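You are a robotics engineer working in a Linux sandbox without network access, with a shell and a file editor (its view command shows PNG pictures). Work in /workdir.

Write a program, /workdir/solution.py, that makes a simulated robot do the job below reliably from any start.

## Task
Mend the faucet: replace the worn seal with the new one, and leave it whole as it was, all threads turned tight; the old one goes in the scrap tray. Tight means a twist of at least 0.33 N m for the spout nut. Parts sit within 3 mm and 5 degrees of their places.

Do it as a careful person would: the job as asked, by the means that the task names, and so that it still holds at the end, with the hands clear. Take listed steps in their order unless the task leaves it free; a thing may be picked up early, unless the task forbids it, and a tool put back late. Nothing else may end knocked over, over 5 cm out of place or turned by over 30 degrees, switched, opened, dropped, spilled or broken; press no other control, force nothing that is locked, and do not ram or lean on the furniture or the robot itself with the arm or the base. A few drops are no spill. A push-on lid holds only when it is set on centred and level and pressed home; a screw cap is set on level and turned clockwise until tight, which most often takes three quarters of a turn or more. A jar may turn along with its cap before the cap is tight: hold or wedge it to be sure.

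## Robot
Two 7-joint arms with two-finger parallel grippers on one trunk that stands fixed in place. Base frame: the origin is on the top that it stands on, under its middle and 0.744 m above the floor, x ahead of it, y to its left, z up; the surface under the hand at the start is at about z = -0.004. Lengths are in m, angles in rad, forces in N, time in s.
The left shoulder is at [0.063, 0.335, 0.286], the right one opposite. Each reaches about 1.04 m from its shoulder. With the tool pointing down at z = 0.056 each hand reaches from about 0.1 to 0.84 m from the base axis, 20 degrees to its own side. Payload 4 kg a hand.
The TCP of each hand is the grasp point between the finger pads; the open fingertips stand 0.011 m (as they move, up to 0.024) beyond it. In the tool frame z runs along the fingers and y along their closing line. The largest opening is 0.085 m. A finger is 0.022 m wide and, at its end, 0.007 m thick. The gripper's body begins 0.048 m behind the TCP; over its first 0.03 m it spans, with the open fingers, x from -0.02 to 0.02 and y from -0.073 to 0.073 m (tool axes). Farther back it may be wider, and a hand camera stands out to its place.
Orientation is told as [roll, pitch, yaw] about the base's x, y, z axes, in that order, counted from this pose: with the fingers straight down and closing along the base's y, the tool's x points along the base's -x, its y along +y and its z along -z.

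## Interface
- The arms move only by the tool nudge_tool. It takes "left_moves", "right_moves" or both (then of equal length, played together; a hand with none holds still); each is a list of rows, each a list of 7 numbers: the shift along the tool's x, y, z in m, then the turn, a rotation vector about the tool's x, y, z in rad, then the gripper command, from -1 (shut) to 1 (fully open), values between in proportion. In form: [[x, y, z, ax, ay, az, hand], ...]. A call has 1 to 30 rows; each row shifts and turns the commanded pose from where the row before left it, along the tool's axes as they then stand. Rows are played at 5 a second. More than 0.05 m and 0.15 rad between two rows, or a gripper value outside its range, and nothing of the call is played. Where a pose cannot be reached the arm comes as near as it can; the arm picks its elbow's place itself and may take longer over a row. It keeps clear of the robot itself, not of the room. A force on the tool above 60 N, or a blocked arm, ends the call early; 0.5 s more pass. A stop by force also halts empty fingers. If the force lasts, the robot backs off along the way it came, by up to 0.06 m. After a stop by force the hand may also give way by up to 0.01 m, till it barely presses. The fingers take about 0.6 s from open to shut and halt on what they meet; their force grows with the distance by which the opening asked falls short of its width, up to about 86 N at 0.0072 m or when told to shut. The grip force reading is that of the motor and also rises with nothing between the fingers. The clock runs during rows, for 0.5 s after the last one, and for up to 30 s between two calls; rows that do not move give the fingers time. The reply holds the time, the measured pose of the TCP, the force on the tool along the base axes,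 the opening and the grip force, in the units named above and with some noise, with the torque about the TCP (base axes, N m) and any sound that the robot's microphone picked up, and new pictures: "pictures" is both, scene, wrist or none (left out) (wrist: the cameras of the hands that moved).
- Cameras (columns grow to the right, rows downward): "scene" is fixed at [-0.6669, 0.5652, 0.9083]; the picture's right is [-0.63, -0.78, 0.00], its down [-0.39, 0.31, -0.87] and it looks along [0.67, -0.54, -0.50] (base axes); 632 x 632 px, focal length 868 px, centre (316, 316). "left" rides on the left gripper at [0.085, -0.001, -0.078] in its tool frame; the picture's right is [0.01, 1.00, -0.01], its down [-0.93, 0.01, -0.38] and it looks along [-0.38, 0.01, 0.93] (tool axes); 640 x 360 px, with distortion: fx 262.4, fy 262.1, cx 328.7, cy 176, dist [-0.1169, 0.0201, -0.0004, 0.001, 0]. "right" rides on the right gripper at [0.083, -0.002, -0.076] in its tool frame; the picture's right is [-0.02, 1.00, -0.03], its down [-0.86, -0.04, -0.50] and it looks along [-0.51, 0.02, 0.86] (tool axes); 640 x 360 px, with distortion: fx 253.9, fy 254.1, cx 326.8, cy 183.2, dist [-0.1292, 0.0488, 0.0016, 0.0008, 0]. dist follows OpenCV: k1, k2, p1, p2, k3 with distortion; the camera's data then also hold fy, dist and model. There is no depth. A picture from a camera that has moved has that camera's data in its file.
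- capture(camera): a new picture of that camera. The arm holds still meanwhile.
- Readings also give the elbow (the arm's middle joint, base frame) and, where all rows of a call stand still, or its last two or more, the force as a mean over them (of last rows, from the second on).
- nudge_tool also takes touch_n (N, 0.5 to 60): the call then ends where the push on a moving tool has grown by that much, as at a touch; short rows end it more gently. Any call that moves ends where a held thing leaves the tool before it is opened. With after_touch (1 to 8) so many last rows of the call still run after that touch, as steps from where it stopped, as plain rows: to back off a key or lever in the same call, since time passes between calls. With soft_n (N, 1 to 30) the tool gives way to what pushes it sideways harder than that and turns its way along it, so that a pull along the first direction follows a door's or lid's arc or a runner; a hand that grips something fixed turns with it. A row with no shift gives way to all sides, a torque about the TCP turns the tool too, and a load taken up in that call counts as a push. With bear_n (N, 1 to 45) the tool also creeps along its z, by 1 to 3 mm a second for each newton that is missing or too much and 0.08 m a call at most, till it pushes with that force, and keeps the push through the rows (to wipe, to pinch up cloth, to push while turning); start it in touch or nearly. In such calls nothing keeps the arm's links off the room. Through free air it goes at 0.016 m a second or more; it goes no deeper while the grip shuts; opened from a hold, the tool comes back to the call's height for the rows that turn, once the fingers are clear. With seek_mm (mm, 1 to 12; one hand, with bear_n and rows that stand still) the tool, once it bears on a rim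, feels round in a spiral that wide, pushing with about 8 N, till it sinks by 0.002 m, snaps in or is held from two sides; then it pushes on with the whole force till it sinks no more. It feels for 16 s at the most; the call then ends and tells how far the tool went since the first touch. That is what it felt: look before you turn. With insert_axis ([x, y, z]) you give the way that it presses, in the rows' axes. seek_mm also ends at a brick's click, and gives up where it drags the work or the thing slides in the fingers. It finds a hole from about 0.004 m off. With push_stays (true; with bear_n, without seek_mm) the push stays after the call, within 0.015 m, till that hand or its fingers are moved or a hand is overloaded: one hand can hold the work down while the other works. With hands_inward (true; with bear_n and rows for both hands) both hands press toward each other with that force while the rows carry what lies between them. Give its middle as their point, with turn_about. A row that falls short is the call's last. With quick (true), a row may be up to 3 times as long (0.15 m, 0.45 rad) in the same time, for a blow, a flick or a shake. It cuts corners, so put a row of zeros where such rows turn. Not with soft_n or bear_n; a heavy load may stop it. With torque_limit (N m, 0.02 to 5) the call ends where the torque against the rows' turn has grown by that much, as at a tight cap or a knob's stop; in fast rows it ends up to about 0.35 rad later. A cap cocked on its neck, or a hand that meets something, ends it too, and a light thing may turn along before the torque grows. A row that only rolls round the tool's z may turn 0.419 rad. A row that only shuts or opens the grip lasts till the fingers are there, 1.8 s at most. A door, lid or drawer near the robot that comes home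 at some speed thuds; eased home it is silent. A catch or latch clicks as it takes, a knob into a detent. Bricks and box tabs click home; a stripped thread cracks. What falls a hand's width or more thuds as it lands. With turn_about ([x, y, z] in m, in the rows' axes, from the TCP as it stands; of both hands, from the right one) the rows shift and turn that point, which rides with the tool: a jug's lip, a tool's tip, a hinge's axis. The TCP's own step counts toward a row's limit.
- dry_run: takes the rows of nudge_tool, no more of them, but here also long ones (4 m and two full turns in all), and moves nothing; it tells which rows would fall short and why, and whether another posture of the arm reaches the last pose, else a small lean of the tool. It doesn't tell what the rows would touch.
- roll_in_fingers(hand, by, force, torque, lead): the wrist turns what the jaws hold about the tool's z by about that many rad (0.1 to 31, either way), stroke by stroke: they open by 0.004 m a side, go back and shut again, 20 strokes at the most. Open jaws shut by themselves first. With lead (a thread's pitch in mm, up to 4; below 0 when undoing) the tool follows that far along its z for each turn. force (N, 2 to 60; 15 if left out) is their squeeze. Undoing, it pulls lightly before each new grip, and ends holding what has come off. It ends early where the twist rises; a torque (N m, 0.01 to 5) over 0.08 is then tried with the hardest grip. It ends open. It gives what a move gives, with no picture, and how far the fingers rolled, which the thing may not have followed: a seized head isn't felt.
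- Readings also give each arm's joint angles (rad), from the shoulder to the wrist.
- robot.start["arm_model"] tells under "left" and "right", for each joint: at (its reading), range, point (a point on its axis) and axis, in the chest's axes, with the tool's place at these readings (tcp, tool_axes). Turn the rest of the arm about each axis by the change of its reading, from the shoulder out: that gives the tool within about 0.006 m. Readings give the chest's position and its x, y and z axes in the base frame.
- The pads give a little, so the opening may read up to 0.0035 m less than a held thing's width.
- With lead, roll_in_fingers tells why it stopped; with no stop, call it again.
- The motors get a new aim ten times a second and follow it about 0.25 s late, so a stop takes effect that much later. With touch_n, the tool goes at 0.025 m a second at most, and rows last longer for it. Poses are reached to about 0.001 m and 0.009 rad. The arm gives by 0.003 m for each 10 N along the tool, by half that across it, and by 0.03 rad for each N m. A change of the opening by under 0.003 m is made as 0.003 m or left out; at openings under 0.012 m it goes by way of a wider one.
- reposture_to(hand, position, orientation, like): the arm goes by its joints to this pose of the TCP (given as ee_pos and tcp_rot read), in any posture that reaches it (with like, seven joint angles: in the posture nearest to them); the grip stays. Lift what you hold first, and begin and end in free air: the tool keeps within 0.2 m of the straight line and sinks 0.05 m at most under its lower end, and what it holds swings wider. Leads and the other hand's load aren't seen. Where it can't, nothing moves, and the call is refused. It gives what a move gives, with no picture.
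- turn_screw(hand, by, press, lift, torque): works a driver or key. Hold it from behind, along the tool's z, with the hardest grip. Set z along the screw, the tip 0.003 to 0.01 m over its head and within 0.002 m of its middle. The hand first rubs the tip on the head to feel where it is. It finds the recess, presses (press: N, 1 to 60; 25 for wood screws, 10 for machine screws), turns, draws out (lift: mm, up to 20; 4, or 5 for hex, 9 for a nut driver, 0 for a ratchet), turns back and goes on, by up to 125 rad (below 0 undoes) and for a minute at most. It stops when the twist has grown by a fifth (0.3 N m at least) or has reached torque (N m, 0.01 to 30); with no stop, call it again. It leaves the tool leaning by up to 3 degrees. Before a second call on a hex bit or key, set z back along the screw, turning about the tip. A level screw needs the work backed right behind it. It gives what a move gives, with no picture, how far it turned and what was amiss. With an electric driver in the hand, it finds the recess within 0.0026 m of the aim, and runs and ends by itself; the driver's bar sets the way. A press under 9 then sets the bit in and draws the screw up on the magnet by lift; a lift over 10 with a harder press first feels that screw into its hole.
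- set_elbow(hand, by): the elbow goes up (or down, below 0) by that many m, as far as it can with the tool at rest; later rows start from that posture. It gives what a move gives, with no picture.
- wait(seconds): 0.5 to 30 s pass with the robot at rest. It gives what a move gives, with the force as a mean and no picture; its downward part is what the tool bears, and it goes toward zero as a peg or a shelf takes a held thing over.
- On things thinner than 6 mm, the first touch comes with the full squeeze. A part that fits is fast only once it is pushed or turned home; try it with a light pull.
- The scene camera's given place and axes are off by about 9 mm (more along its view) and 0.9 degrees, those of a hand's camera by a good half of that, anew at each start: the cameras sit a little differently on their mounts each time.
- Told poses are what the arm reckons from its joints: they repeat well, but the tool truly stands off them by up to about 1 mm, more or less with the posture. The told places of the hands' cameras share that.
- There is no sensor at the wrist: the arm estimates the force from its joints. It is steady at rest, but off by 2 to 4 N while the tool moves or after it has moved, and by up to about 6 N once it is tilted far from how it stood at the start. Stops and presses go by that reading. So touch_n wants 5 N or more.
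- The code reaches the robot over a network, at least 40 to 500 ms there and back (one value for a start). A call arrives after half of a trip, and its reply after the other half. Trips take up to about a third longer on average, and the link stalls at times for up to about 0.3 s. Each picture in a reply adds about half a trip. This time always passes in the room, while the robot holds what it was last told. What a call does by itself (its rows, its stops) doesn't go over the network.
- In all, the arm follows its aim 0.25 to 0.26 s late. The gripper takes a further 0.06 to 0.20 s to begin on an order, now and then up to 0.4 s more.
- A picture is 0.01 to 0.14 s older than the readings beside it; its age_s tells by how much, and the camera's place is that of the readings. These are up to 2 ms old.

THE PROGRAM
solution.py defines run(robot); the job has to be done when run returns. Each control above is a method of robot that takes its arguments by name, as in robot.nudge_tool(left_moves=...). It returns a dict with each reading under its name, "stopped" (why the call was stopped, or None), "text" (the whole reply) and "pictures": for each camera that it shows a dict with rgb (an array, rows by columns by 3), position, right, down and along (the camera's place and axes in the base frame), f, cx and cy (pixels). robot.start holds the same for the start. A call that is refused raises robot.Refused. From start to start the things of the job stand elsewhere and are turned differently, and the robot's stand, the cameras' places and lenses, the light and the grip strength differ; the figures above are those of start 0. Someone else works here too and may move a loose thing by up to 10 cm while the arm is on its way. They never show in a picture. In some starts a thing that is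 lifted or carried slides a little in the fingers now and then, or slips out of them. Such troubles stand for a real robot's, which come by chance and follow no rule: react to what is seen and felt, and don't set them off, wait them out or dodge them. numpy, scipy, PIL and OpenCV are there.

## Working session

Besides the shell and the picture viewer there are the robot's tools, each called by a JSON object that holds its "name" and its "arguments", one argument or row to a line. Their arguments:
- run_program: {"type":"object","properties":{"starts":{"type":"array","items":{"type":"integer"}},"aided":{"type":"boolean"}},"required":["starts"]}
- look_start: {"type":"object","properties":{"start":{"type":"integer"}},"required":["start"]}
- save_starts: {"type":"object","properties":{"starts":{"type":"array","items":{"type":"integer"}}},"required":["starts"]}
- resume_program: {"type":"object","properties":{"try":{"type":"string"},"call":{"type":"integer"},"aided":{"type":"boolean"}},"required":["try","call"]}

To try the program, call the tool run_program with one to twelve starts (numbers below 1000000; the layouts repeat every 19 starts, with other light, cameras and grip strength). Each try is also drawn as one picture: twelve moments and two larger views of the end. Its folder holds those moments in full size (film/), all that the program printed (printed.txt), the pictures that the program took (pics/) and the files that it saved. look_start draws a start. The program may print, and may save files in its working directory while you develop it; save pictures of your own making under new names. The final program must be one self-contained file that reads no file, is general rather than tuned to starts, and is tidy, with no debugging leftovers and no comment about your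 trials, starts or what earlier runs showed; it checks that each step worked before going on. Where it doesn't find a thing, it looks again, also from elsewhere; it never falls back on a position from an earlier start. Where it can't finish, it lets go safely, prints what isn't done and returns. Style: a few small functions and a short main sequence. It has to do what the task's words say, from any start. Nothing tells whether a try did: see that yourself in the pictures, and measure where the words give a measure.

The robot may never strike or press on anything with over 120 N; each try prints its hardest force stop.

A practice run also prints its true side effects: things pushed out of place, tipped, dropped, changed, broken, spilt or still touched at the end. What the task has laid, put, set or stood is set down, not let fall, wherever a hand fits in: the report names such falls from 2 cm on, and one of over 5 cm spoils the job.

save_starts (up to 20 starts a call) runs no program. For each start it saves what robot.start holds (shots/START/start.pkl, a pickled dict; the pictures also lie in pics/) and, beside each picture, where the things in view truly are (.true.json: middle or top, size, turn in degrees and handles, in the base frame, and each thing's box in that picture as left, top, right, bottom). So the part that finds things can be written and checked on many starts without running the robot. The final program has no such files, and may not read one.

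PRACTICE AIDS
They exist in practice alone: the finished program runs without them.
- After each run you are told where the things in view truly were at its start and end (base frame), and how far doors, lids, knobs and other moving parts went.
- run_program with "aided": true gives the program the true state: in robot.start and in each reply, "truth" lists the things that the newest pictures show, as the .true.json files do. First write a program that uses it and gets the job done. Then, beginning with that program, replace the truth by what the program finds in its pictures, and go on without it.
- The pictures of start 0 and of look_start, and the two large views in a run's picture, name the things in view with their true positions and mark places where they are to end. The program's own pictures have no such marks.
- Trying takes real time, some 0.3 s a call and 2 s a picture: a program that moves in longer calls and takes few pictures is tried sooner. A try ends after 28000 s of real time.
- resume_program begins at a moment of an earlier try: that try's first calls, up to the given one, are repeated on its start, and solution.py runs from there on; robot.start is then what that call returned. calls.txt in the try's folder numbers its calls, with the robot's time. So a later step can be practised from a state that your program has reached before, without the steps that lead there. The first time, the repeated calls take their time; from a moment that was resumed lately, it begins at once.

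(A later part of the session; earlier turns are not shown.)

```bash
cd /workdir && sed -n 451,900p src/p6_job.py
```

```text
    p, R = site.roomiest(hand, [grasp(part, spot_of(site, part), yaw) for yaw in YAWS], [part.name])
    for *centre, radius in HAND_BALLS[HAND_BALLS[:, 2] > -0.1]:
        site.room.reserve(p + R @ centre, radius)


def take(site, hand, part):
    if part.name in site.places:
        if not part.length:
            lay_out(site, hand, part)
        pick_up(site, hand, part)
    elif part is NUT:
        unscrew(site, hand)
    else:
        pull_off(site, hand, part)


# ---------------------------------------------------------------- putting parts

def let_go(site, hand, part, rise, spare=0.012):
    hand.jaws(site.scale * part.width + spare)
    hand.load = None
    hand.line(hand.p + rise * UP)


def lay_aside(site, hand, part, later=()):
    """Sets a held part down on a bare place of the bench; it is let go only once the bench bears it."""
    for _ in range(4):
        spot, yaws = site.free_spot(hand, part, later)
        with suppress(Blocked):
            p = descend(site, hand, [grasp(part, spot, yaw, part.lean) for yaw in yaws], 0.035)
            short = hand.sink(p[2] - 0.007)
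            check_hold(site, hand, part)
            if 0.002 < short < 0.021 + 0.07 * part.length:
                let_go(site, hand, part, 0.06)
                return site.note_place(part, spot, yaws[0])
        site.room.reserve(spot, 0.04)
    raise Trouble(f'no place was found for the {part.name}')


def hold_aside(site, hand, part):
    hand.park()
    check_hold(site, hand, part)


def scrap(site, hand, seal):
    """Lays the worn seal in the tray, with the fingers opening along its length."""
    tray, floor = find_tray(site.views), site.foot
    for _ in range(4):
        if tray:
            floor = at_height(tray[0], site.foot[2] + 0.003)
            site.room.clear_above(floor + 0.02 * UP, 0.055)
            yaws = tray[1] + YAWS[np.abs(np.sin(YAWS)) > 0.75]
            p = descend(site, hand, [grasp(seal, floor + 0.02 * UP, yaw, lean * DEG) for yaw in yaws for lean in (14, 24)], 0.07)
            if (tray := find_tray([hand.look()])) and apart(tray[0], floor) < 0.015:
                break
        tray = find_tray(look_round(hand, floor))
    else:
        raise Trouble('the scrap tray was not found')
    hand.line(p + at_height(tray[0] - floor, 0.02))
    short = hand.sink(p[2] - 0.024, slack=0.018)
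    check_hold(site, hand, seal)
    if short > 0.018:
        raise Trouble('the worn seal does not go into the scrap tray')
    let_go(site, hand, seal, 0.06, 0.005)
    site.note_place(seal, floor := at_height(tray[0], floor[2]))
    if not 0.4 < np.mean(tint(hand.look().sample(level_grid(floor, 0.034, 0.002)))[..., 0] > RED) < 0.92:
        raise Astray('the worn seal is not in the scrap tray')


def slip_on(site, hand, seal):
    """Slides the new seal down the column, and eases the hold where it binds."""
    site.yaws[seal] = site.yaws[WORN_SEAL]
    p = over_faucet(site, hand, seal)
    hand.line(p + site.scale * 0.112 * UP)
    cradle(hand, 0.933 * site.scale * seal.width, -0.006)
    for _ in range(5):
        if hand.sink(p[2], 7, 0.004, 1) < 0.006:
            break
        if hand.read('finger_force') > 8:
            cradle(hand, hand.read('finger_gap') + 0.0005, -0.006)
    let_go(site, hand, seal, 0.018)
    tamp(site, hand, seal, p)


def hub_top(site, view, bottom):
    """Where a picture shows the three edges and the plain band on top of the spout's hub, whose underside should be at a place."""
    *rims, flat = site.scale * np.array([0.0193, 0.0211, 0.0248, 0.0227])
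    near = bottom + site.scale * BORE * UP
    grids = np.array([level_grid(near + rise * UP, 0.044, 0.0004) for rise in np.arange(-0.01, 0.0141, 0.001)])
    scores = [rim_likeness(rgb, 0.0004, rims) - rim_likeness(rgb, 0.0004, [flat]) / 2 for rgb in map(view.sample, grids)]
    return grids[peak(scores * (apart(grids, near) < 0.014) * (1 - 8 * np.abs(grids - near)[..., 2]))]


def hub_bottom(site, view, top):
    """Where a picture shows the lower edge of the hub's bore. The edges of its top, of the column and of the seal are left out."""
    def off_sight(p):
        eye = view.camera()[0]
        return apart(eye + (rims - eye) * (p - eye)[2] / (near - eye)[2], p) / site.scale

    near, light = top - site.scale * BORE * UP, blur(np.log(view.rgb + 20), 0.8)
    grid, spokes = level_grid(near, 0.012, 0.0004), np.array([heading(angle) for angle in np.arange(0, 360, 3) * DEG])
    middles = grid[apart(grid, near) < 0.012]
    rims = middles[:, None] + site.scale * SPOUT.rims[0] * spokes
    across, along = (np.linalg.norm(view.sample(rims + way / 2000, light) - view.sample(rims - way / 2000, light), axis=-1)
                     for way in (spokes, np.cross(spokes, UP)))
    counts = (off_sight(top) < 0.0175) & (off_sight(site.on_axis(DOME.seat)) > 0.0195) & (off_sight(site.on_axis(SPOUT.seat)) > 0.03)
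    return middles[np.nansum(counts * (across - 1.5 * along).clip(0) ** 0.75, 1).argmax()]


def aim_spout(site, hand, bottom, goal):
    """Sights down the bore of the spout, which may have slid in the fingers, and brings it upright with its underside at a goal."""
    view, (p, R), yaw = hand.look(), hand.measured(), site.yaws[SPOUT]
    top = hub_top(site, view, bottom)
    bottom = hub_bottom(site, view, top)
    upright = attitude(yaw, angles(R)[1] - (top - bottom) @ heading(yaw) / SPOUT.height)
    hand.travel(goal - upright @ R.T @ (bottom - p), upright, None)


def fit_spout(site, hand, spout):
    """Lowers the spout by sight. It would turn in the fingers before a catch is felt, so a look tells that it is on the column."""
    over_faucet(site, hand, spout)
    way = [site.on_axis(height) for height in (OVER_STEM + 0.035, OVER_STEM + 0.005, OVER_STEM, OVER_STEM - 0.01, 0.143)]
    for _ in range(3):
        for bottom, goal in zip(way, way[1:-1]):
            aim_spout(site, hand, bottom, goal)
        check_hold(site, hand, spout)
        hold = hand.p - way[-2]
        hand.sink((way[-1] + hold)[2], 6, 0.002, 0.012)
        if hub_top(site, hand.look(), way[-1])[2] < site.on_axis(0.2)[2]:
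            if hand.sink((site.on_axis(spout.seat - 0.002) + hold)[2], 6, slack=0.015) < 0.015:
                let_go(site, hand, spout, 0.045)
                return site.note_spout()
        hand.line(way[0] + hold)
    lay_aside(site, hand, spout._replace(pitch=angles(hand.R)[1], hold=tuple(-hold @ hand.R)))
    raise Misfit('the spout did not go onto the column')


def lower_onto(site, hand, part, proud=0.0):
    """Lowers a held part down the faucet's axis until it rests that much over its seat; feels for the way where it catches."""
    p = over_faucet(site, hand, part)
    hand.line(p + site.scale * (OVER_STEM - part.seat) * UP)
    for attempt, allowed in enumerate((0.016, 0.021, 0.024)):
        if attempt:
            hand.play([(hand.p, hand.R)] * 3, bear_n=10, seek_mm=5)
            hand.p, hand.R = hand.measured()
        short = hand.sink(p[2] + proud - 0.012, slack=1)
        check_hold(site, hand, part)
        if 0.002 < short < allowed:
            return
    rise_clear(site, hand)
    lay_aside(site, hand, part)
    raise Misfit(f'the {part.name} did not come to rest on its seat')


def put_on(site, hand, part):
    lower_onto(site, hand, part)
    let_go(site, hand, part, 0.045)


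def press_on(site, hand, part):
    """Sets a push fit on and presses it home with the fingertips."""
    hand.heard = ''
    put_on(site, hand, part)
    top = site.on_axis(part.seat + part.height) + fingertip(hand.jaws(sum(part.rims) - 0.007)) * UP
    hand.line(top + 0.02 * UP)
    for force in 46, 54:
        hand.sink(top[2] - 0.035, force, 0.0015, 1)
        hand.line(hand.p + 0.01 * UP)
        if 'snap' in hand.heard:
            return
    if hand.sink(top[2]) > 0.003:
        raise Astray(f'the {part.name} is not home')


def fit_lever(site, hand, lever):
    """Presses the lever on and checks that it points as it did; a further try allows for how it has turned."""
    site.yaws[lever] = site.facing - site.skew
    press_on(site, hand, lever)
    dot = site.on_axis(DOT_Z)
    site.yaws[lever] = rod_bearing(circle(site, hand, dot), dot, HANDLE)
    if abs(off := wrap(site.yaws[lever] - site.facing)) > 2.5 * DEG:
        site.skew = np.clip(site.skew + 0.7 * off, -4 * DEG, 4 * DEG) * (abs(off) < 7 * DEG)
        raise Astray('the lever sits askew')


# ---------------------------------------------------------------- the nut

def full_stroke(site):
    """The yaws between which the hand can turn over the faucet."""
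    return bearing(site.foot - site.hand.shoulder) + np.array([42, 318]) * DEG


def short_stroke(site):
    """The yaws between which the hand's camera stays away from the spout."""
    first, last = full_stroke(site)
    over = first + (site.yaws[SPOUT] + np.pi - first + 42 * DEG) % (2 * np.pi) - 42 * DEG
    return max((first, over - 65 * DEG), (over + 65 * DEG, last), key=np.diff)


def turn_nut(hand, angle):
    if stop := hand.play(hand.helix(angle, hand.p - angle * LEAD * UP)):
        raise Trouble(stop)


def new_grip(site, hand, angle, rise, force=NUT.force):
    """Lets go of the nut, which has risen that far from its seat, and takes it again with the hand turned."""
    hand.jaws(site.scale * NUT.width + 0.011)
    hand.fly(hand.helix(angle, grasp(NUT, site.on_axis(NUT.seat) + rise * UP, 0)[0]))
    grip(site, hand, NUT._replace(force=force))


def unscrew(site, hand):
    """Turns the nut off its thread and counts the strokes."""
    site.yaws[NUT], last = full_stroke(site)
    stroke = last - site.yaws[NUT]
    straddle(site, hand, NUT, over_faucet(site, hand, NUT) + site.strokes * stroke * LEAD * UP, 0.012)
    grip(site, hand, NUT)
    while site.strokes < 20:
        turn_nut(hand, -stroke)
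        if comes_along(hand, 0.005, 0.002):
            return lift_off(site, hand, NUT)
        site.strokes += 1
        new_grip(site, hand, stroke, site.strokes * stroke * LEAD)
    raise Trouble('the spout nut does not come off')


def steady_spout(site, helper):
    """The helping hand keeps the spout pointing as it did, since the nut drags it along."""
    yaw = site.yaws[SPOUT]
    crest = site.on_axis(0.138) + site.scale * 0.121 * heading(yaw)
    leans = [attitude(yaw + np.pi, pitch * DEG, roll * DEG) for pitch in (-20, -30) for roll in (0, -15, 15)]
    p, R = site.roomiest(helper, [(crest - 0.0085 * R[:, 2], R) for R in leans], ['column', SPOUT.name])
    helper.jaws(0.06)
    helper.travel(p + 0.045 * UP, R)
    straddle(site, helper, SPOUT, p, 0.04)
    helper.jaws(site.scale * SPOUT.width + 0.001)


def tighten(site, hand):
    """Turns the nut step by step, gripping harder if the pads slip. The twist is read only roughly, so it has to pass what is asked by far."""
    left = stroke = np.ptp(short_stroke(site))
    readings, twist, force = [], 0, NUT.force
    for enough in np.linspace(1.9, 1.2, 240) * TIGHT:
        angle = 0.25 if twist < 0.25 else 0.08
        if angle > left:
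            force *= 1.4 if twist > 0.4 else 1
            new_grip(site, hand, left - stroke, 0.001, force)
            left = stroke
        turn_nut(hand, angle)
        left -= angle
        readings.append(hand.read('ft_torque')[2])
        *_, second, twist = np.sort([0, *readings[-6:]]) - np.clip(np.median(readings[:15]), -0.1, 0.3)
        if second > enough or twist > 2.7 * TIGHT:
            return
    raise Trouble('the spout nut does not get tight')


def screw_on(site, hand, nut):
    """Sets the nut on its thread, lets it settle, runs it down and tightens it."""
    site.yaws[nut], last = full_stroke(site)
    stroke = last - site.yaws[nut]
    lower_onto(site, hand, nut, 0.0095)
    for left in range(site.strokes + 1, 2, -1):
        new_grip(site, hand, -stroke, left * stroke * LEAD)
        hand.play([(hand.p - 0.001 * UP, hand.R)])
        turn_nut(hand, stroke)
    new_grip(site, hand, site.yaws[nut] - short_stroke(site)[1], 0.002)
    steady_spout(site, site.helper)
    tighten(site, hand)
    let_go(site, hand, nut, 0.07)
    let_go(site, site.helper, SPOUT, 0.05)
    site.make_way(hand)


# ---------------------------------------------------------------- parts that have fallen over

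def meetings(giver, taker, hold, lie):
    """Pairs of poses in the air, the easiest first: one hand holds a part as it lay, the other has it from the part's top."""
    origin, axes = lying(hold, lie)
    (p, R), (q, S) = grasp(giver.load, 0, 0), grasp(hold, 0, 0)
    turns = (attitude(yaw, pitch * DEG, -lie[2] / 2 * DEG) @ DOWN for yaw in YAWS for pitch in (0, -25, 25))
    pairs = [((MEETING + T @ p, T @ R), (MEETING + T @ (origin + axes @ q), T @ axes @ S)) for T in turns]
    pairs = [pair for pair in pairs if pair[0][1][1, 2] * giver.side < -0.4 > pair[1][1][1, 2] * taker.side]
    return sorted(pairs, key=lambda pair: -min(giver.ease(*pair[0]), taker.ease(*pair[1])))[:12]


def hand_over(site, holder, hold, lie):
    """Passes a part to the other hand, which takes this hold of it; gives the hand that has it in the end."""
    other, = (hand for hand in site.hands if hand is not holder)
    holder.park()
    other.jaws(hold.width + 0.032)
    for offer, (p, R) in meetings(holder, other, hold, lie):
        if holder.swing(*offer) and other.swing(p - 0.1 * R[:, 2], R):
            break
    else:
        raise Trouble(f'the {hold.name} cannot be turned upright')
    with suppress(Trouble):
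        other.line(p, touch_n=10)
        grip(site, other, hold)
        holder, other = other, holder
    other.jaws(other.read('finger_gap') + 0.02)
    other.load = None
    other.line(other.p - 0.1 * other.R[:, 2])
    other.swing_aside()
    holder.swing_aside()
    return holder


def seize(site, holds):
    """Picks up a part that has fallen over, by the handiest of some holds; gives the hand that has it."""
    hand, hold = best_hold(site, holds)
    site.make_way(hand)
    hand.jaws(hold.width + 0.02)
    p = hover(site, hand, hold)
    for spare in 0.02, 0.01, 0.003:
        if straddle(site, hand, hold, p, spare):
            break
    grip(site, hand, hold._replace(hold=tuple(hold.hold + (p - hand.p) @ hand.R)))
    site.end_search()
    hand.line(hand.p + 0.04 * UP)
    return hand


def stand_up(site, hand, part):
    """Takes the lever or the spout by its hub as it has fallen and lays it upright in the open, where this hand can get at it."""
    place, yaw, lie = find_fallen(site, part)
    site.note_place(part, place, yaw)
    site.room.clear_above(place - 2 * CELL * UP, 0.07)
    arm = seize(site, slants(part._replace(width=lie[3])))
    if lie[2]:
        arm = hand_over(site, arm, SHAPES[part].by_rod, lie)
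    lay_aside(site, arm, arm.load, [(hand, part)])


def lay_flat(site, hand, part, middle, yaw):
    """Takes a round part that stands on its edge and lays it on its face, where this hand can get at it."""
    site.tried.append(middle)
    site.places[part.name] = at_height(middle, site.foot[2]), [yaw, yaw + np.pi]
    holds = [part._replace(hold=(0, 0, 0.012), pitch=pitch * DEG, lean=-np.sign(pitch) * 90 * DEG) for pitch in (-55, 55, -75, 75)]
    arm = seize(site, holds)
    arm.load = arm.load._replace(lean=np.sign(arm.load.pitch) * 35 * DEG - arm.load.pitch)
    move(site, arm, part, partial(lay_aside, later=[(hand, part)]))


def retrieve(site, hand, part):
    """Looks for a round part and notes its likeliest place. The longer it stays missing, the likelier it stands on its edge."""
    views, centre = search(site, part)
    place, clear = likeliest_top(site, views, part)
    site.note_place(part, place)
    score, *pose = standing_pose(site, views, part, centre)
    if score > max(0.9 - 0.12 * len(site.searched), 0.5) + 0.3 * clear:
        lay_flat(site, hand, part, *pose)


def turn_over(site, hand, dome):
    arm = hand_over(site, hand, DOME._replace(turn=-90 * DEG), (site.scale * dome.height, 0, 180))
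    lay_aside(site, arm, arm.load, [(hand, dome)])
    raise Misfit('the trim dome lay upside down')


# ---------------------------------------------------------------- the job

def rise_clear(site, hand):
    """Draws a hand that is at the faucet straight up over its top."""
    if site.scale and apart(hand.p, site.foot) < 0.1 and hand.p[2] < 0.24:
        hand.line(at_height(hand.p, 0.24), 0.02)


def recover(site, part):
    """Frees the hand that has lost or missed a part and notes where it fell; one lost over the stem most likely slid down it."""
    hand = max(site.hands, key=lambda hand: (part.name == getattr(hand.load, 'name', None), apart(hand.p, hand.aside[0])))
    if hand.load and apart(place := at_height(hand.p + hand.R @ hand.load.hold, site.foot[2]), site.foot) > 0.02:
        site.note_place(part, place)
    let_go(site, hand, part._replace(width=max(part.width, hand.read('finger_gap'))), 0.01, 0.018)
    rise_clear(site, hand)


def move(site, hand, part, put):
    """Takes a part from where it is and puts it somewhere; if it goes astray, it is looked for and taken again."""
    missing = False
    for _ in range(12):
        taken = False
        try:
            if missing:
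                (stand_up if part.length else retrieve)(site, hand, part)
            missing = False
            site.make_way(hand)
            if not hand.load:
                take(site, hand, part)
            taken = True
            site.forget_place(part)
            put(site, hand, hand.load)
            return rise_clear(site, hand)
        except Misfit:
            continue
        except Astray:
            if hand.load and not (missing or part.force) and hand.read('finger_force') > 2.2:
                continue  # the robot can take a seal's slide for its loss
            was_held = taken or hand.load
            recover(site, part)
            missing = part.name in site.places or not was_held
    raise Trouble(f'the {part.name} could not be brought to its place')


def give_up(site, hand):
    """Sets down what a hand holds, unless the faucet bears it, and takes the hand out of the way."""
    if hand.load:
        underside = hand.p + hand.R @ hand.load.hold
        if apart(underside, site.foot) > 0.02 or underside[2] > site.on_axis(OVER_STEM - 0.012)[2]:
            lay_aside(site, hand, hand.load)
    hand.jaws(hand.read('finger_gap') + 0.012)
    rise_clear(site, hand)
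    hand.park()


def mend(site):
    survey(site)
    dot = find_faucet(site)
    map_bench(site, dot)
    feel_bench(site, dot)
    hand, helper = site.hand, site.helper
    nearer = min(site.hands, key=lambda arm: apart(arm.shoulder, dot))  # a stretched arm is too weak for the push fits
    keep_room(site, hand, NEW_SEAL)
    move(site, nearer, LEVER, lay_aside)
    move(site, nearer, DOME, lay_aside)
    lay_out(site, hand, NEW_SEAL)
    keep_room(site, hand, NEW_SEAL)
    move(site, hand, NUT, lay_aside)
    move(site, hand, RING, lay_aside)
    move(site, helper, SPOUT, hold_aside)
    move(site, hand, WORN_SEAL, scrap)
    move(site, hand, NEW_SEAL, slip_on)
    move(site, helper, SPOUT, fit_spout)
    move(site, hand, RING, put_on)
    move(site, hand, NUT, screw_on)
    move(site, nearer, DOME, press_on)
    move(site, nearer, LEVER, fit_lever)
    nearer.park()


def run(robot):
    site = Site(robot)
    try:
        mend(site)
    except (Trouble, ValueError, robot.Refused) as trouble:
        for hand in sorted(site.hands, key=lambda hand: -apart(hand.p, hand.aside[0])):
            with suppress(Trouble, ValueError, robot.Refused):
                give_up(site, hand)
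        print(f'The faucet is not mended: {trouble}. Parts that are off it: {", ".join(site.places) or "none"}.')
```

```bash
cd /workdir && cat dev/e26.py; echo ------; cat dev/t54.py; echo ------; cat dev/eds.py; echo -----; cat dev/build.sh dev/final.sh; echo ----; cat dev/dbg.py; ls runs | tail -40
```

```text
RNG = np.random.default_rng(); EDGE = []
def edge_trial(site, hand, part):
    """stands a lying part on its edge, pictures it, lays it flat the other way up"""
    hold = slanted(part, -41 * DEG, 0)._replace(hold=(0.008, 0, 0.0225))
    arm, hold = best_hold(site, [hold])
    site.make_way(arm); pick_up(site, arm, hold); site.forget_place(part)
    bare = site.room.bare.copy()
    hold = hold._replace(lean=90 * DEG)
    lay_aside(site, arm, hold)
    yaw = angles(arm.R)[0]; place = site.places[part.name][0] + part.height / 2 * heading(yaw)
    a = len(SPY.pics)
    look_over(site, place + RNG.uniform(0.05, 0.25) * heading(RNG.uniform(0, 7)))
    look_over(site, place)
    t = SPY.T[part.name]; c = np.array(t['centre'])
    EDGE.append(dict(name=part.name, first=a, yaw=yaw, truth=t, places={k: v[0] for k, v in site.places.items()}))
    pickle.dump(EDGE, open('edge.pkl', 'wb'))
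    msg = f"{part.name.split()[0]} d{apart(c, place)*1e3:.0f} t{t['tilt']}"
    if 60 < t['tilt'] < 120:
        place, yaw = at_height(c + RNG.normal(0, 0.002, 3), site.foot[2]), yaw + RNG.normal(0, 6) * DEG
        site.places[part.name] = place, [yaw + np.pi]
        holds = [part._replace(hold=(0, 0, 0.012), pitch=pitch * DEG, lean=90 * DEG) for pitch in (-55, -75)]
        if site.access(*best_hold(site, holds), place, [yaw + np.pi]) < 0: site.places[part.name] = place, [yaw]
        arm = seize(site, holds[::int(RNG.choice([1, -1]))])
        arm.load = arm.load._replace(lean=-35 * DEG - arm.load.pitch); msg += f' p{arm.load.pitch/DEG:.0f}'
        lay_aside(site, arm, arm.load, [(hand, part)])
        arm.look(); t = SPY.T[part.name]
        msg += f" -> d{apart(np.array(t['centre']), site.places[part.name][0])*1e3:.0f} t{t['tilt']}"
    else:
        site.note_place(part, at_height(c, site.foot[2]))
    print(msg, end=' | ')
    if part is DOME and SPY.T[part.name]['tilt'] > 120:
        site.make_way(hand); hand.jaws(0.085)
        hover(site, hand, part); hand.look(); look_again(site, hand, spot_of(site, part) + 0.13 * UP)
        pick_up(site, hand, DOME._replace(rims=(0.0133, 0.0247))); site.forget_place(part)
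        with suppress(Misfit): turn_over(site, hand, DOME)
        max(site.hands, key=lambda h: apart(h.p, h.aside[0])).look()
        print('flip ->', SPY.T[part.name]['tilt'], end=' | ')
def trial(site, hand, part):
    try: edge_trial(site, hand, part)
    except Trouble as e:
        print(part.name, 'TROUBLE', SPY.n, str(e)[:60], end=' | ')
        for h in site.hands:
            if h.load: lay_aside(site, h, h.load._replace(lean=max(0, -35 * DEG - h.load.pitch)))
def mend(site):
    survey(site); dot = find_faucet(site); map_bench(site, dot); feel_bench(site, dot)
    hand, helper = site.hand, site.helper
    nearer = min(site.hands, key=lambda arm: apart(arm.shoulder, dot))
    keep_room(site, hand, NEW_SEAL)
    move(site, nearer, LEVER, lay_aside)
    move(site, nearer, DOME, lay_aside); trial(site, nearer, DOME)
    lay_out(site, hand, NEW_SEAL); trial(site, hand, NEW_SEAL)
    keep_room(site, hand, NEW_SEAL)
    move(site, hand, NUT, lay_aside); trial(site, hand, NUT)
    move(site, hand, RING, lay_aside); trial(site, hand, RING)
    move(site, helper, SPOUT, hold_aside)
    move(site, hand, WORN_SEAL, lay_aside); trial(site, hand, WORN_SEAL)
    if SPY.T[NUT.name]['tilt'] > 120 or RNG.random() < 0.3:
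        move(site, hand, NEW_SEAL, slip_on)
        move(site, helper, SPOUT, fit_spout)
        move(site, hand, RING, put_on)
        move(site, hand, NUT, screw_on); hand.look()
------
exec(open('/workdir/dev/eds.py').read())
def sc(site,v,c):
    grid=level_grid(at_height(c,site.foot[2]+site.scale*0.018),0.05,0.0005); rgb=v.sample(grid); m=apart(grid,c)<0.016; o=[]
    for rims in (0.0133,0.0168),(0.0133,0.0247):
        s=rim_likeness(rgb,0.0005,site.scale*np.array(rims))*m; b=peak(s); o.append(s[b])
    o.append(mean_over(np.nan_to_num(tint(rgb)[...,1]),disc(48,27))[b])
    o+= [rim_likeness(rgb,0.0005,[site.scale*r])[b] for r in (0.0133,0.0168,0.0247)]
    return o
up=[]
for n,V,T,H,st in runs('049','053','055','057'):
    site=mksite([],st['foot'],st['scale'],0)
    for v in V:
        if ':dome' in v.tag and ('pick_up' in v.tag or 'edge_trial/look:' in v.tag or 'look_again' in v.tag):
            t=v.truth['trim dome']; o=sc(site,v,np.array(t['centre']))
            if t['tilt']>100: print(n,v.raw['n'],np.round(o,2))
            else: up.append(o)
V,S,dot,f=from_pics('056_start1026'); site=mksite(S,at_height(dot,-.004),(dot[2]+.004)/DOT_Z,f)
c,clear=likeliest_top(site,[V[f'{k}_left'] for k in(117,119,123,125)],DOME); print(c,clear)
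for k in 130,133: print(1026,np.round(sc(site,V[f'{k}_left'],c),2))
up=np.array(up); print(len(up)); print(np.percentile(up,[0,10,50,90,100],axis=0)); print(np.sort(up[:,1]/up[:,0]).round(2))
------
exec(open('/workdir/dev/ds.py').read())
import json, os
from PIL import Image
PARTS={p.name:p for p in (DOME,NUT,RING,WORN_SEAL,NEW_SEAL,LEVER,SPOUT)}
def mksite(V,foot,scale,facing):
    s=Site.__new__(Site); s.views=V; s.foot=np.array(foot); s.scale=scale; s.facing=facing; s.places={}; s.tried=[]; s.searched=[]
    return s
def from_pics(run):
    H={n:fake(n) for n in('left','right')}; V={}
    for f in sorted(glob.glob(f'/workdir/runs/{run}/pics/*t.png')):
        d=json.load(open(f[:-3]+'json')); d['rgb']=np.array(Image.open(f).convert('RGB')); k=os.path.basename(f)[:-4]
        V[k]=View(H[k[4:]],d)
    S=[v for k,v in V.items() if int(k[:3])<72]
    for h in H.values(): h.bench=bench_colour([v for v in S[:8] if v.hand is h])
    dot=next(dot_candidates(S[:8])); dot,_=calibrate(S[:8],dot,.03); dot,_=calibrate(S,dot,.02)
    return V,S,dot,rod_bearing(S,dot,HANDLE)
def cases(pats=('057',)):
    for n,V,T,H,st in runs(*pats):
        f=[g for p in pats for g in glob.glob(f'/workdir/runs/{p}_start{n}/edge.pkl')]
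        if not f: continue
        site=mksite([v for v in V if v.tag.split('/')[0] in('start','survey','find_faucet','map_bench')],st['foot'],st['scale'],st['yaws']['faucet lever'])
        for e in pickle.load(open(f[0],'rb')):
            part=PARTS[e['name']]; c=np.array(e['truth']['centre'])
            if e['truth']['tilt']!=90: c=e['places'][part.name]+part.height/2*heading(e['yaw'])
            site.places={k:(v,YAWS) for k,v in e['places'].items()}
            yield n,site,part,V[e['first']:e['first']+4],V[e['first']+4:e['first']+8],at_height(c,site.foot[2]),e['yaw']
    for n,z,part,a,b,c,pl in ((1030,-.009,WORN_SEAL,(266,269,272,274),(279,281,285,287),(.447,.041),{'faucet lever':(.42,.044,0)}),(1033,-.002,RING,(319,321,324,326),(319,321,324,326),(.218,.324),{})):
        V,S,dot,facing=from_pics(f'056_start{n}'); site=mksite(S,at_height(dot,z),(dot[2]-z)/DOT_Z,facing)
        site.places={k:(np.array(v),YAWS) for k,v in pl.items()}
        yield n,site,part,*([v for k,v in V.items() if int(k[:3]) in ks] for ks in (a,b)),at_height(c,z),np.nan
-----
#!/bin/bash
# usage: dev/build.sh [extra files]  -> solution.py with the logging wrapper
cd /workdir && cat src/p*.py dev/dbg.py "$@" > solution.py && python3 -m py_compile solution.py && wc -l solution.py
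#!/bin/bash
cd /workdir && cat src/p*.py > solution.py && python3 -m py_compile solution.py && wc -l solution.py && python3 - <<'P'
import ast,re,collections
s=open('/workdir/solution.py').read(); t=ast.parse(s)
names=[n.name for n in ast.walk(t) if isinstance(n,(ast.FunctionDef,ast.ClassDef))]+[x.id for n in t.body if isinstance(n,ast.Assign) for y in n.targets for x in ast.walk(y) if isinstance(x,ast.Name)]+[a.asname or a.name for n in t.body if isinstance(n,(ast.Import,ast.ImportFrom)) for a in n.names]
print('unused:',[n for n in names if len(re.findall(r'\b'+n+r'\b',s))<2])
for f in ast.walk(t):
    if isinstance(f,ast.FunctionDef):
        st={x.id for x in ast.walk(f) if isinstance(x,ast.Name) and isinstance(x.ctx,ast.Store)}|{a.arg for a in f.args.args}
        ld={x.id for x in ast.walk(f) if isinstance(x,ast.Name) and isinstance(x.ctx,ast.Load)}
        if u:=st-ld-{'_','self'}: print(f.name,u)
print('longest line',max(map(len,s.splitlines())))
P
----


# ================= development wrapper =================
import pickle, inspect, traceback, time
np.set_printoptions(precision=3, suppress=True, linewidth=200)
def f1(v, k=1, n=1): return '[' + ' '.join(f'{x*k:.{n}f}' for x in v) + ']'
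class Spy:
    def __init__(s, robot):
        s.robot, s.start, s.Refused = robot, robot.start, robot.Refused
        s.out = open('log.txt', 'w'); s.n = 0; s.T = {}; s.pics = []; s.calls = []; s.last = robot.start; s.site = None
        s.truth(robot.start); s.T0 = dict(s.T)
        for h in 'right', 'left':
            if h in (robot.start.get('pictures') or {}): s.keep(h, robot.start, 'start')
    def log(s, *a): print(*a, file=s.out, flush=True)
    def pose(s, h): return np.array(s.last[h + '_ee_pos']), attitude(*np.array(s.last[h + '_tcp_rot'])[::-1])
    def keep(s, h, r, tag):
        s.pics.append(dict(tag=tag, n=s.n, hand=h, pic=r['pictures'][h], pose=s.pose(h), gap=s.last[h + '_finger_gap'], truth=list(s.T.values())))
    def truth(s, r):
        for t in r.get('truth') or []:
            if 'centre' not in t or 'tile' in t['name']: continue
            o = s.T.get(t['name']); s.T[t['name']] = t
            c = np.array(t['centre'])
            if o is None or np.abs(c - o['centre']).max() > 0.0003 or t.get('tilt') != o.get('tilt') or t.get('yaw') != o.get('yaw'):
                h = min(('left', 'right'), key=lambda h: np.linalg.norm(s.pose(h)[0] - c)); p, R = s.pose(h)
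                s.log('        *', t['name'], f1(c, 1e3, 0), 'yaw', t.get('yaw'), 'tilt', t.get('tilt'), *(('in', h[0], f1(R.T @ (c - p), 1e3)) if np.linalg.norm(c - p) < 0.07 else ()))
    def __getattr__(s, name):
        def call(**kw):
            fr = inspect.currentframe().f_back; names = []; part = ''
            while fr and fr.f_code.co_name not in ('run', 'mend'):
                names.append(fr.f_code.co_name)
                if hasattr(fr.f_locals.get('part'), 'name'): part = part or fr.f_locals['part'].name.replace('worn seal', 'worn').split()[-1]
                fr = fr.f_back
            tag = '/'.join(n for n in names[::-1] if n not in ('play', 'fly', '<lambda>', 'move', 'take', 'experiment')) + (':' + part if part else '')
            s.n += 1
            try: r = getattr(s.robot, name)(**kw)
            except Exception as e:
                s.log(s.n, tag, 'EXC', repr(e)); raise
            if name == 'capture':
                s.log(s.n, tag, 'pic', len(s.pics)); s.truth(r); s.keep(kw['camera'], r, tag) if kw['camera'] != 'scene' else 0; return r
            if name == 'dry_run': return r
            s.last = r
            h = kw.get('hand') or ('left' if 'left_moves' in kw else 'right')
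            H = [x for x in s.site.hands if x.name == h][0]; p, R = s.pose(h)
            opts = {k: v for k, v in kw.items() if not k.endswith('_moves') and name == 'nudge_tool'}
            ex = {k: v for k, v in r.items() if not k.startswith(('left_', 'right_', 'chest', 'stopped', 'left joints', 'right joints')) and k not in ('t', 'text', 'pictures', 'truth', 'arm_model')}
            s.calls.append(dict(n=s.n, tag=tag, name=name, hand=h, kw=kw, reply={k: v for k, v in r.items() if k != 'pictures'}, belief=(H.p, H.R)))
            s.log(s.n, f"t={r['t']} {tag} {h[0]} p={f1(p,1e3)} a={f1(angles(R),1/DEG,0)} e={f1(p-H.p,1e3)} er={f1(Rotation.from_matrix(R@H.R.T).as_rotvec(),1e3,0)} F={f1(r[h+'_force'],1,0)} Tz={r[h+'_ft_torque'][2]:.2f} g={r[h+'_finger_gap']*1e3:.1f}/{H.opening*1e3:.1f} ff={r[h+'_finger_force']:.1f}",
                  'q=' + f1(r[h + '_joint angles']) if 'travel' in tag else '', ('STOP ' + r['stopped'][:150]) if r['stopped'] else '', ex or '')
            s.truth(r)
            return r
        return call
    def verdict(s):
        T, T0 = s.T, s.T0
        if not T0: return
        out = []
        for n in 'faucet lever', 'trim dome', 'spout nut', 'slip ring', 'spout', 'new seal':
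            o = T0.get('worn seal' if n == 'new seal' else n)
            if o is None or n not in T: continue
            d = np.array(T[n]['centre']) - o['centre']
            out.append(f"{n.split()[-1]} {np.linalg.norm(d)*1e3:.0f}" + (f"/{(T[n]['yaw']-o['yaw']+90)%180-90:.0f}d" if n in ('faucet lever', 'spout') else ''))
        print(f"t={s.last['t']}", *out)
_init = Site.__init__
def _spied(self, robot):
    SPY.site = self; _init(self, robot)
Site.__init__ = _spied
_roomiest = Site.roomiest
def _logged(self, hand, poses, *a, **k):
    p, R = _roomiest(self, hand, poses, *a, **k)
    SPY.log('   roomiest', f1(p, 1e3, 0), f1(angles(R), 1 / DEG, 0), 'margin %.3f ease %.2f' % (self.margin(hand, p, R, *a), hand.ease(p, R)))
    return p, R
Site.roomiest = _logged
_recover = recover
def recover(site, part):
    import sys
    print(f'[{SPY.n}] astray {part.name}:', str(sys.exc_info()[1])[:60]); SPY.log('   ASTRAY', part.name, sys.exc_info()[1])
    _recover(site, part)
_sight = sight
def sight(site, view, part):
    r = _sight(site, view, part); p, yaws = site.places[part.name]; t = SPY.T.get(part.name)
    c = p + (0.039 if part is LEVER else 0.0797 if part is SPOUT else 0) * site.scale * heading(yaws[0])
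    SPY.log('   sighted', r, part.name, f1(p, 1e3), f'{yaws[0]/DEG:.1f}', *(('err', f1((c - t['centre'])[:2], 1e3)) if t else ()))
    return r
_lt = likeliest_top
def likeliest_top(site, views, part):
    r = _lt(site, views, part); t = SPY.T.get(part.name)
    SPY.log('   searched', part.name, f1(r[0], 1e3, 0), r[1], *(('true', f1(t['centre'], 1e3, 0), t['tilt']) if t else ()))
    return r
_sp = standing_pose
def standing_pose(site, views, part, c):
    r = _sp(site, views, part, c)
    SPY.log('   standing', f'{r[0]:.2f}', f1(r[1], 1e3, 0), f'{r[2]/DEG:.0f}')
    return r
_lf = lay_flat
def lay_flat(site, hand, part, middle, yaw):
    t = SPY.T.get(part.name)
    print(f'[{SPY.n}] lay_flat', part.name, len(site.searched), *(('err', f1(middle - t['centre'], 1e3, 0), t['tilt']) if t else ()))
    _lf(site, hand, part, middle, yaw)
_fp = fallen_pose
def fallen_pose(site, views, part, *a):
    r = score, place, yaw, lie = _fp(site, views, part, *a); t = SPY.T.get(part.name); o, M = lying(part, lie)
    c = place + attitude(yaw) @ DOWN @ (o + M @ ((0.034, 0, 0.0205) if part is LEVER else (0.0735, 0, 0.0395))) * site.scale
    msg = 'fallen', f'{score:.2f}', f1(place, 1e3, 0), f'{yaw/DEG:.0f}', lie[2], *(('err', f1(c - t['centre'], 1e3, 0), t['tilt']) if t else ())
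    SPY.log('  ', *msg); print(*msg[:2], *msg[4:])
    return r
_run = run
def run(robot):
    global SPY
    SPY = Spy(robot)
    try: (globals().get('experiment') or _run)(SPY)
    except Exception: print(traceback.format_exc()[-900:])
    SPY.verdict()
    site = SPY.site
    state = dict(foot=site.foot, scale=site.scale, yaws={k.name: v for k, v in site.yaws.items()}, mounts={h.name: h.mount for h in site.hands}, bench={h.name: getattr(h, 'bench', None) for h in site.hands}, work=site.hand.name)
    SPY.log('state', state)
    pickle.dump(SPY.pics, open('views.pkl', 'wb')); pickle.dump(dict(calls=SPY.calls, state=state, T0=SPY.T0), open('calls.pkl', 'wb'))
def _hub(f, top):
    def g(site, view, near):
        c = f(site, view, near); t = SPY.T.get('spout'); ex = ()
        if t:
            s = site.scale; out = heading(t['yaw'] * DEG); out = out * np.sign(out @ heading(site.yaws[SPOUT])); th = t['tilt'] * DEG
            ax = np.cos(th) * UP + np.sin(th) * out; o = np.cos(th) * out - np.sin(th) * UP
            tb = np.array(t['centre']) - s * 0.0735 * o - s * (0.1135 - 0.074) * ax
            ex = 'true', f1(tb + s * 0.053 * ax * top - site.foot, 1e3), t['tilt']
        SPY.log('   ring', 'top' if top else 'bot', f1(c - site.foot, 1e3), *ex)
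        return c
    return g
hub_top, hub_bottom = _hub(hub_top, 1), _hub(hub_bottom, 0)
_mi = Misfit.__init__
def _misfit(self, why):
    print(f'[{SPY.n}] misfit', why); SPY.log('   MISFIT', why); _mi(self, why)
Misfit.__init__ = _misfit
_bl = Blocked.__init__
def _blocked(self, why):
    print(f'[{SPY.n}] blocked', why[:90]); _bl(self, why)
Blocked.__init__ = _blocked
054_start276
054_start279
054_start282
054_start283
054_start284
054_start285
054_start286
054_start287
054_start288
054_start289
055_start276
055_start279
055_start282
055_start283
055_start284
055_start285
055_start286
055_start287
055_start288
055_start289
056_start1024
056_start1025
056_start1026
056_start1027
056_start1028
056_start1029
056_start1030
056_start1031
056_start1032
056_start1033
056_start1034
056_start1035
057_start290
057_start291
057_start292
057_start293
057_start294
057_start295
057_start296
057_start297
```

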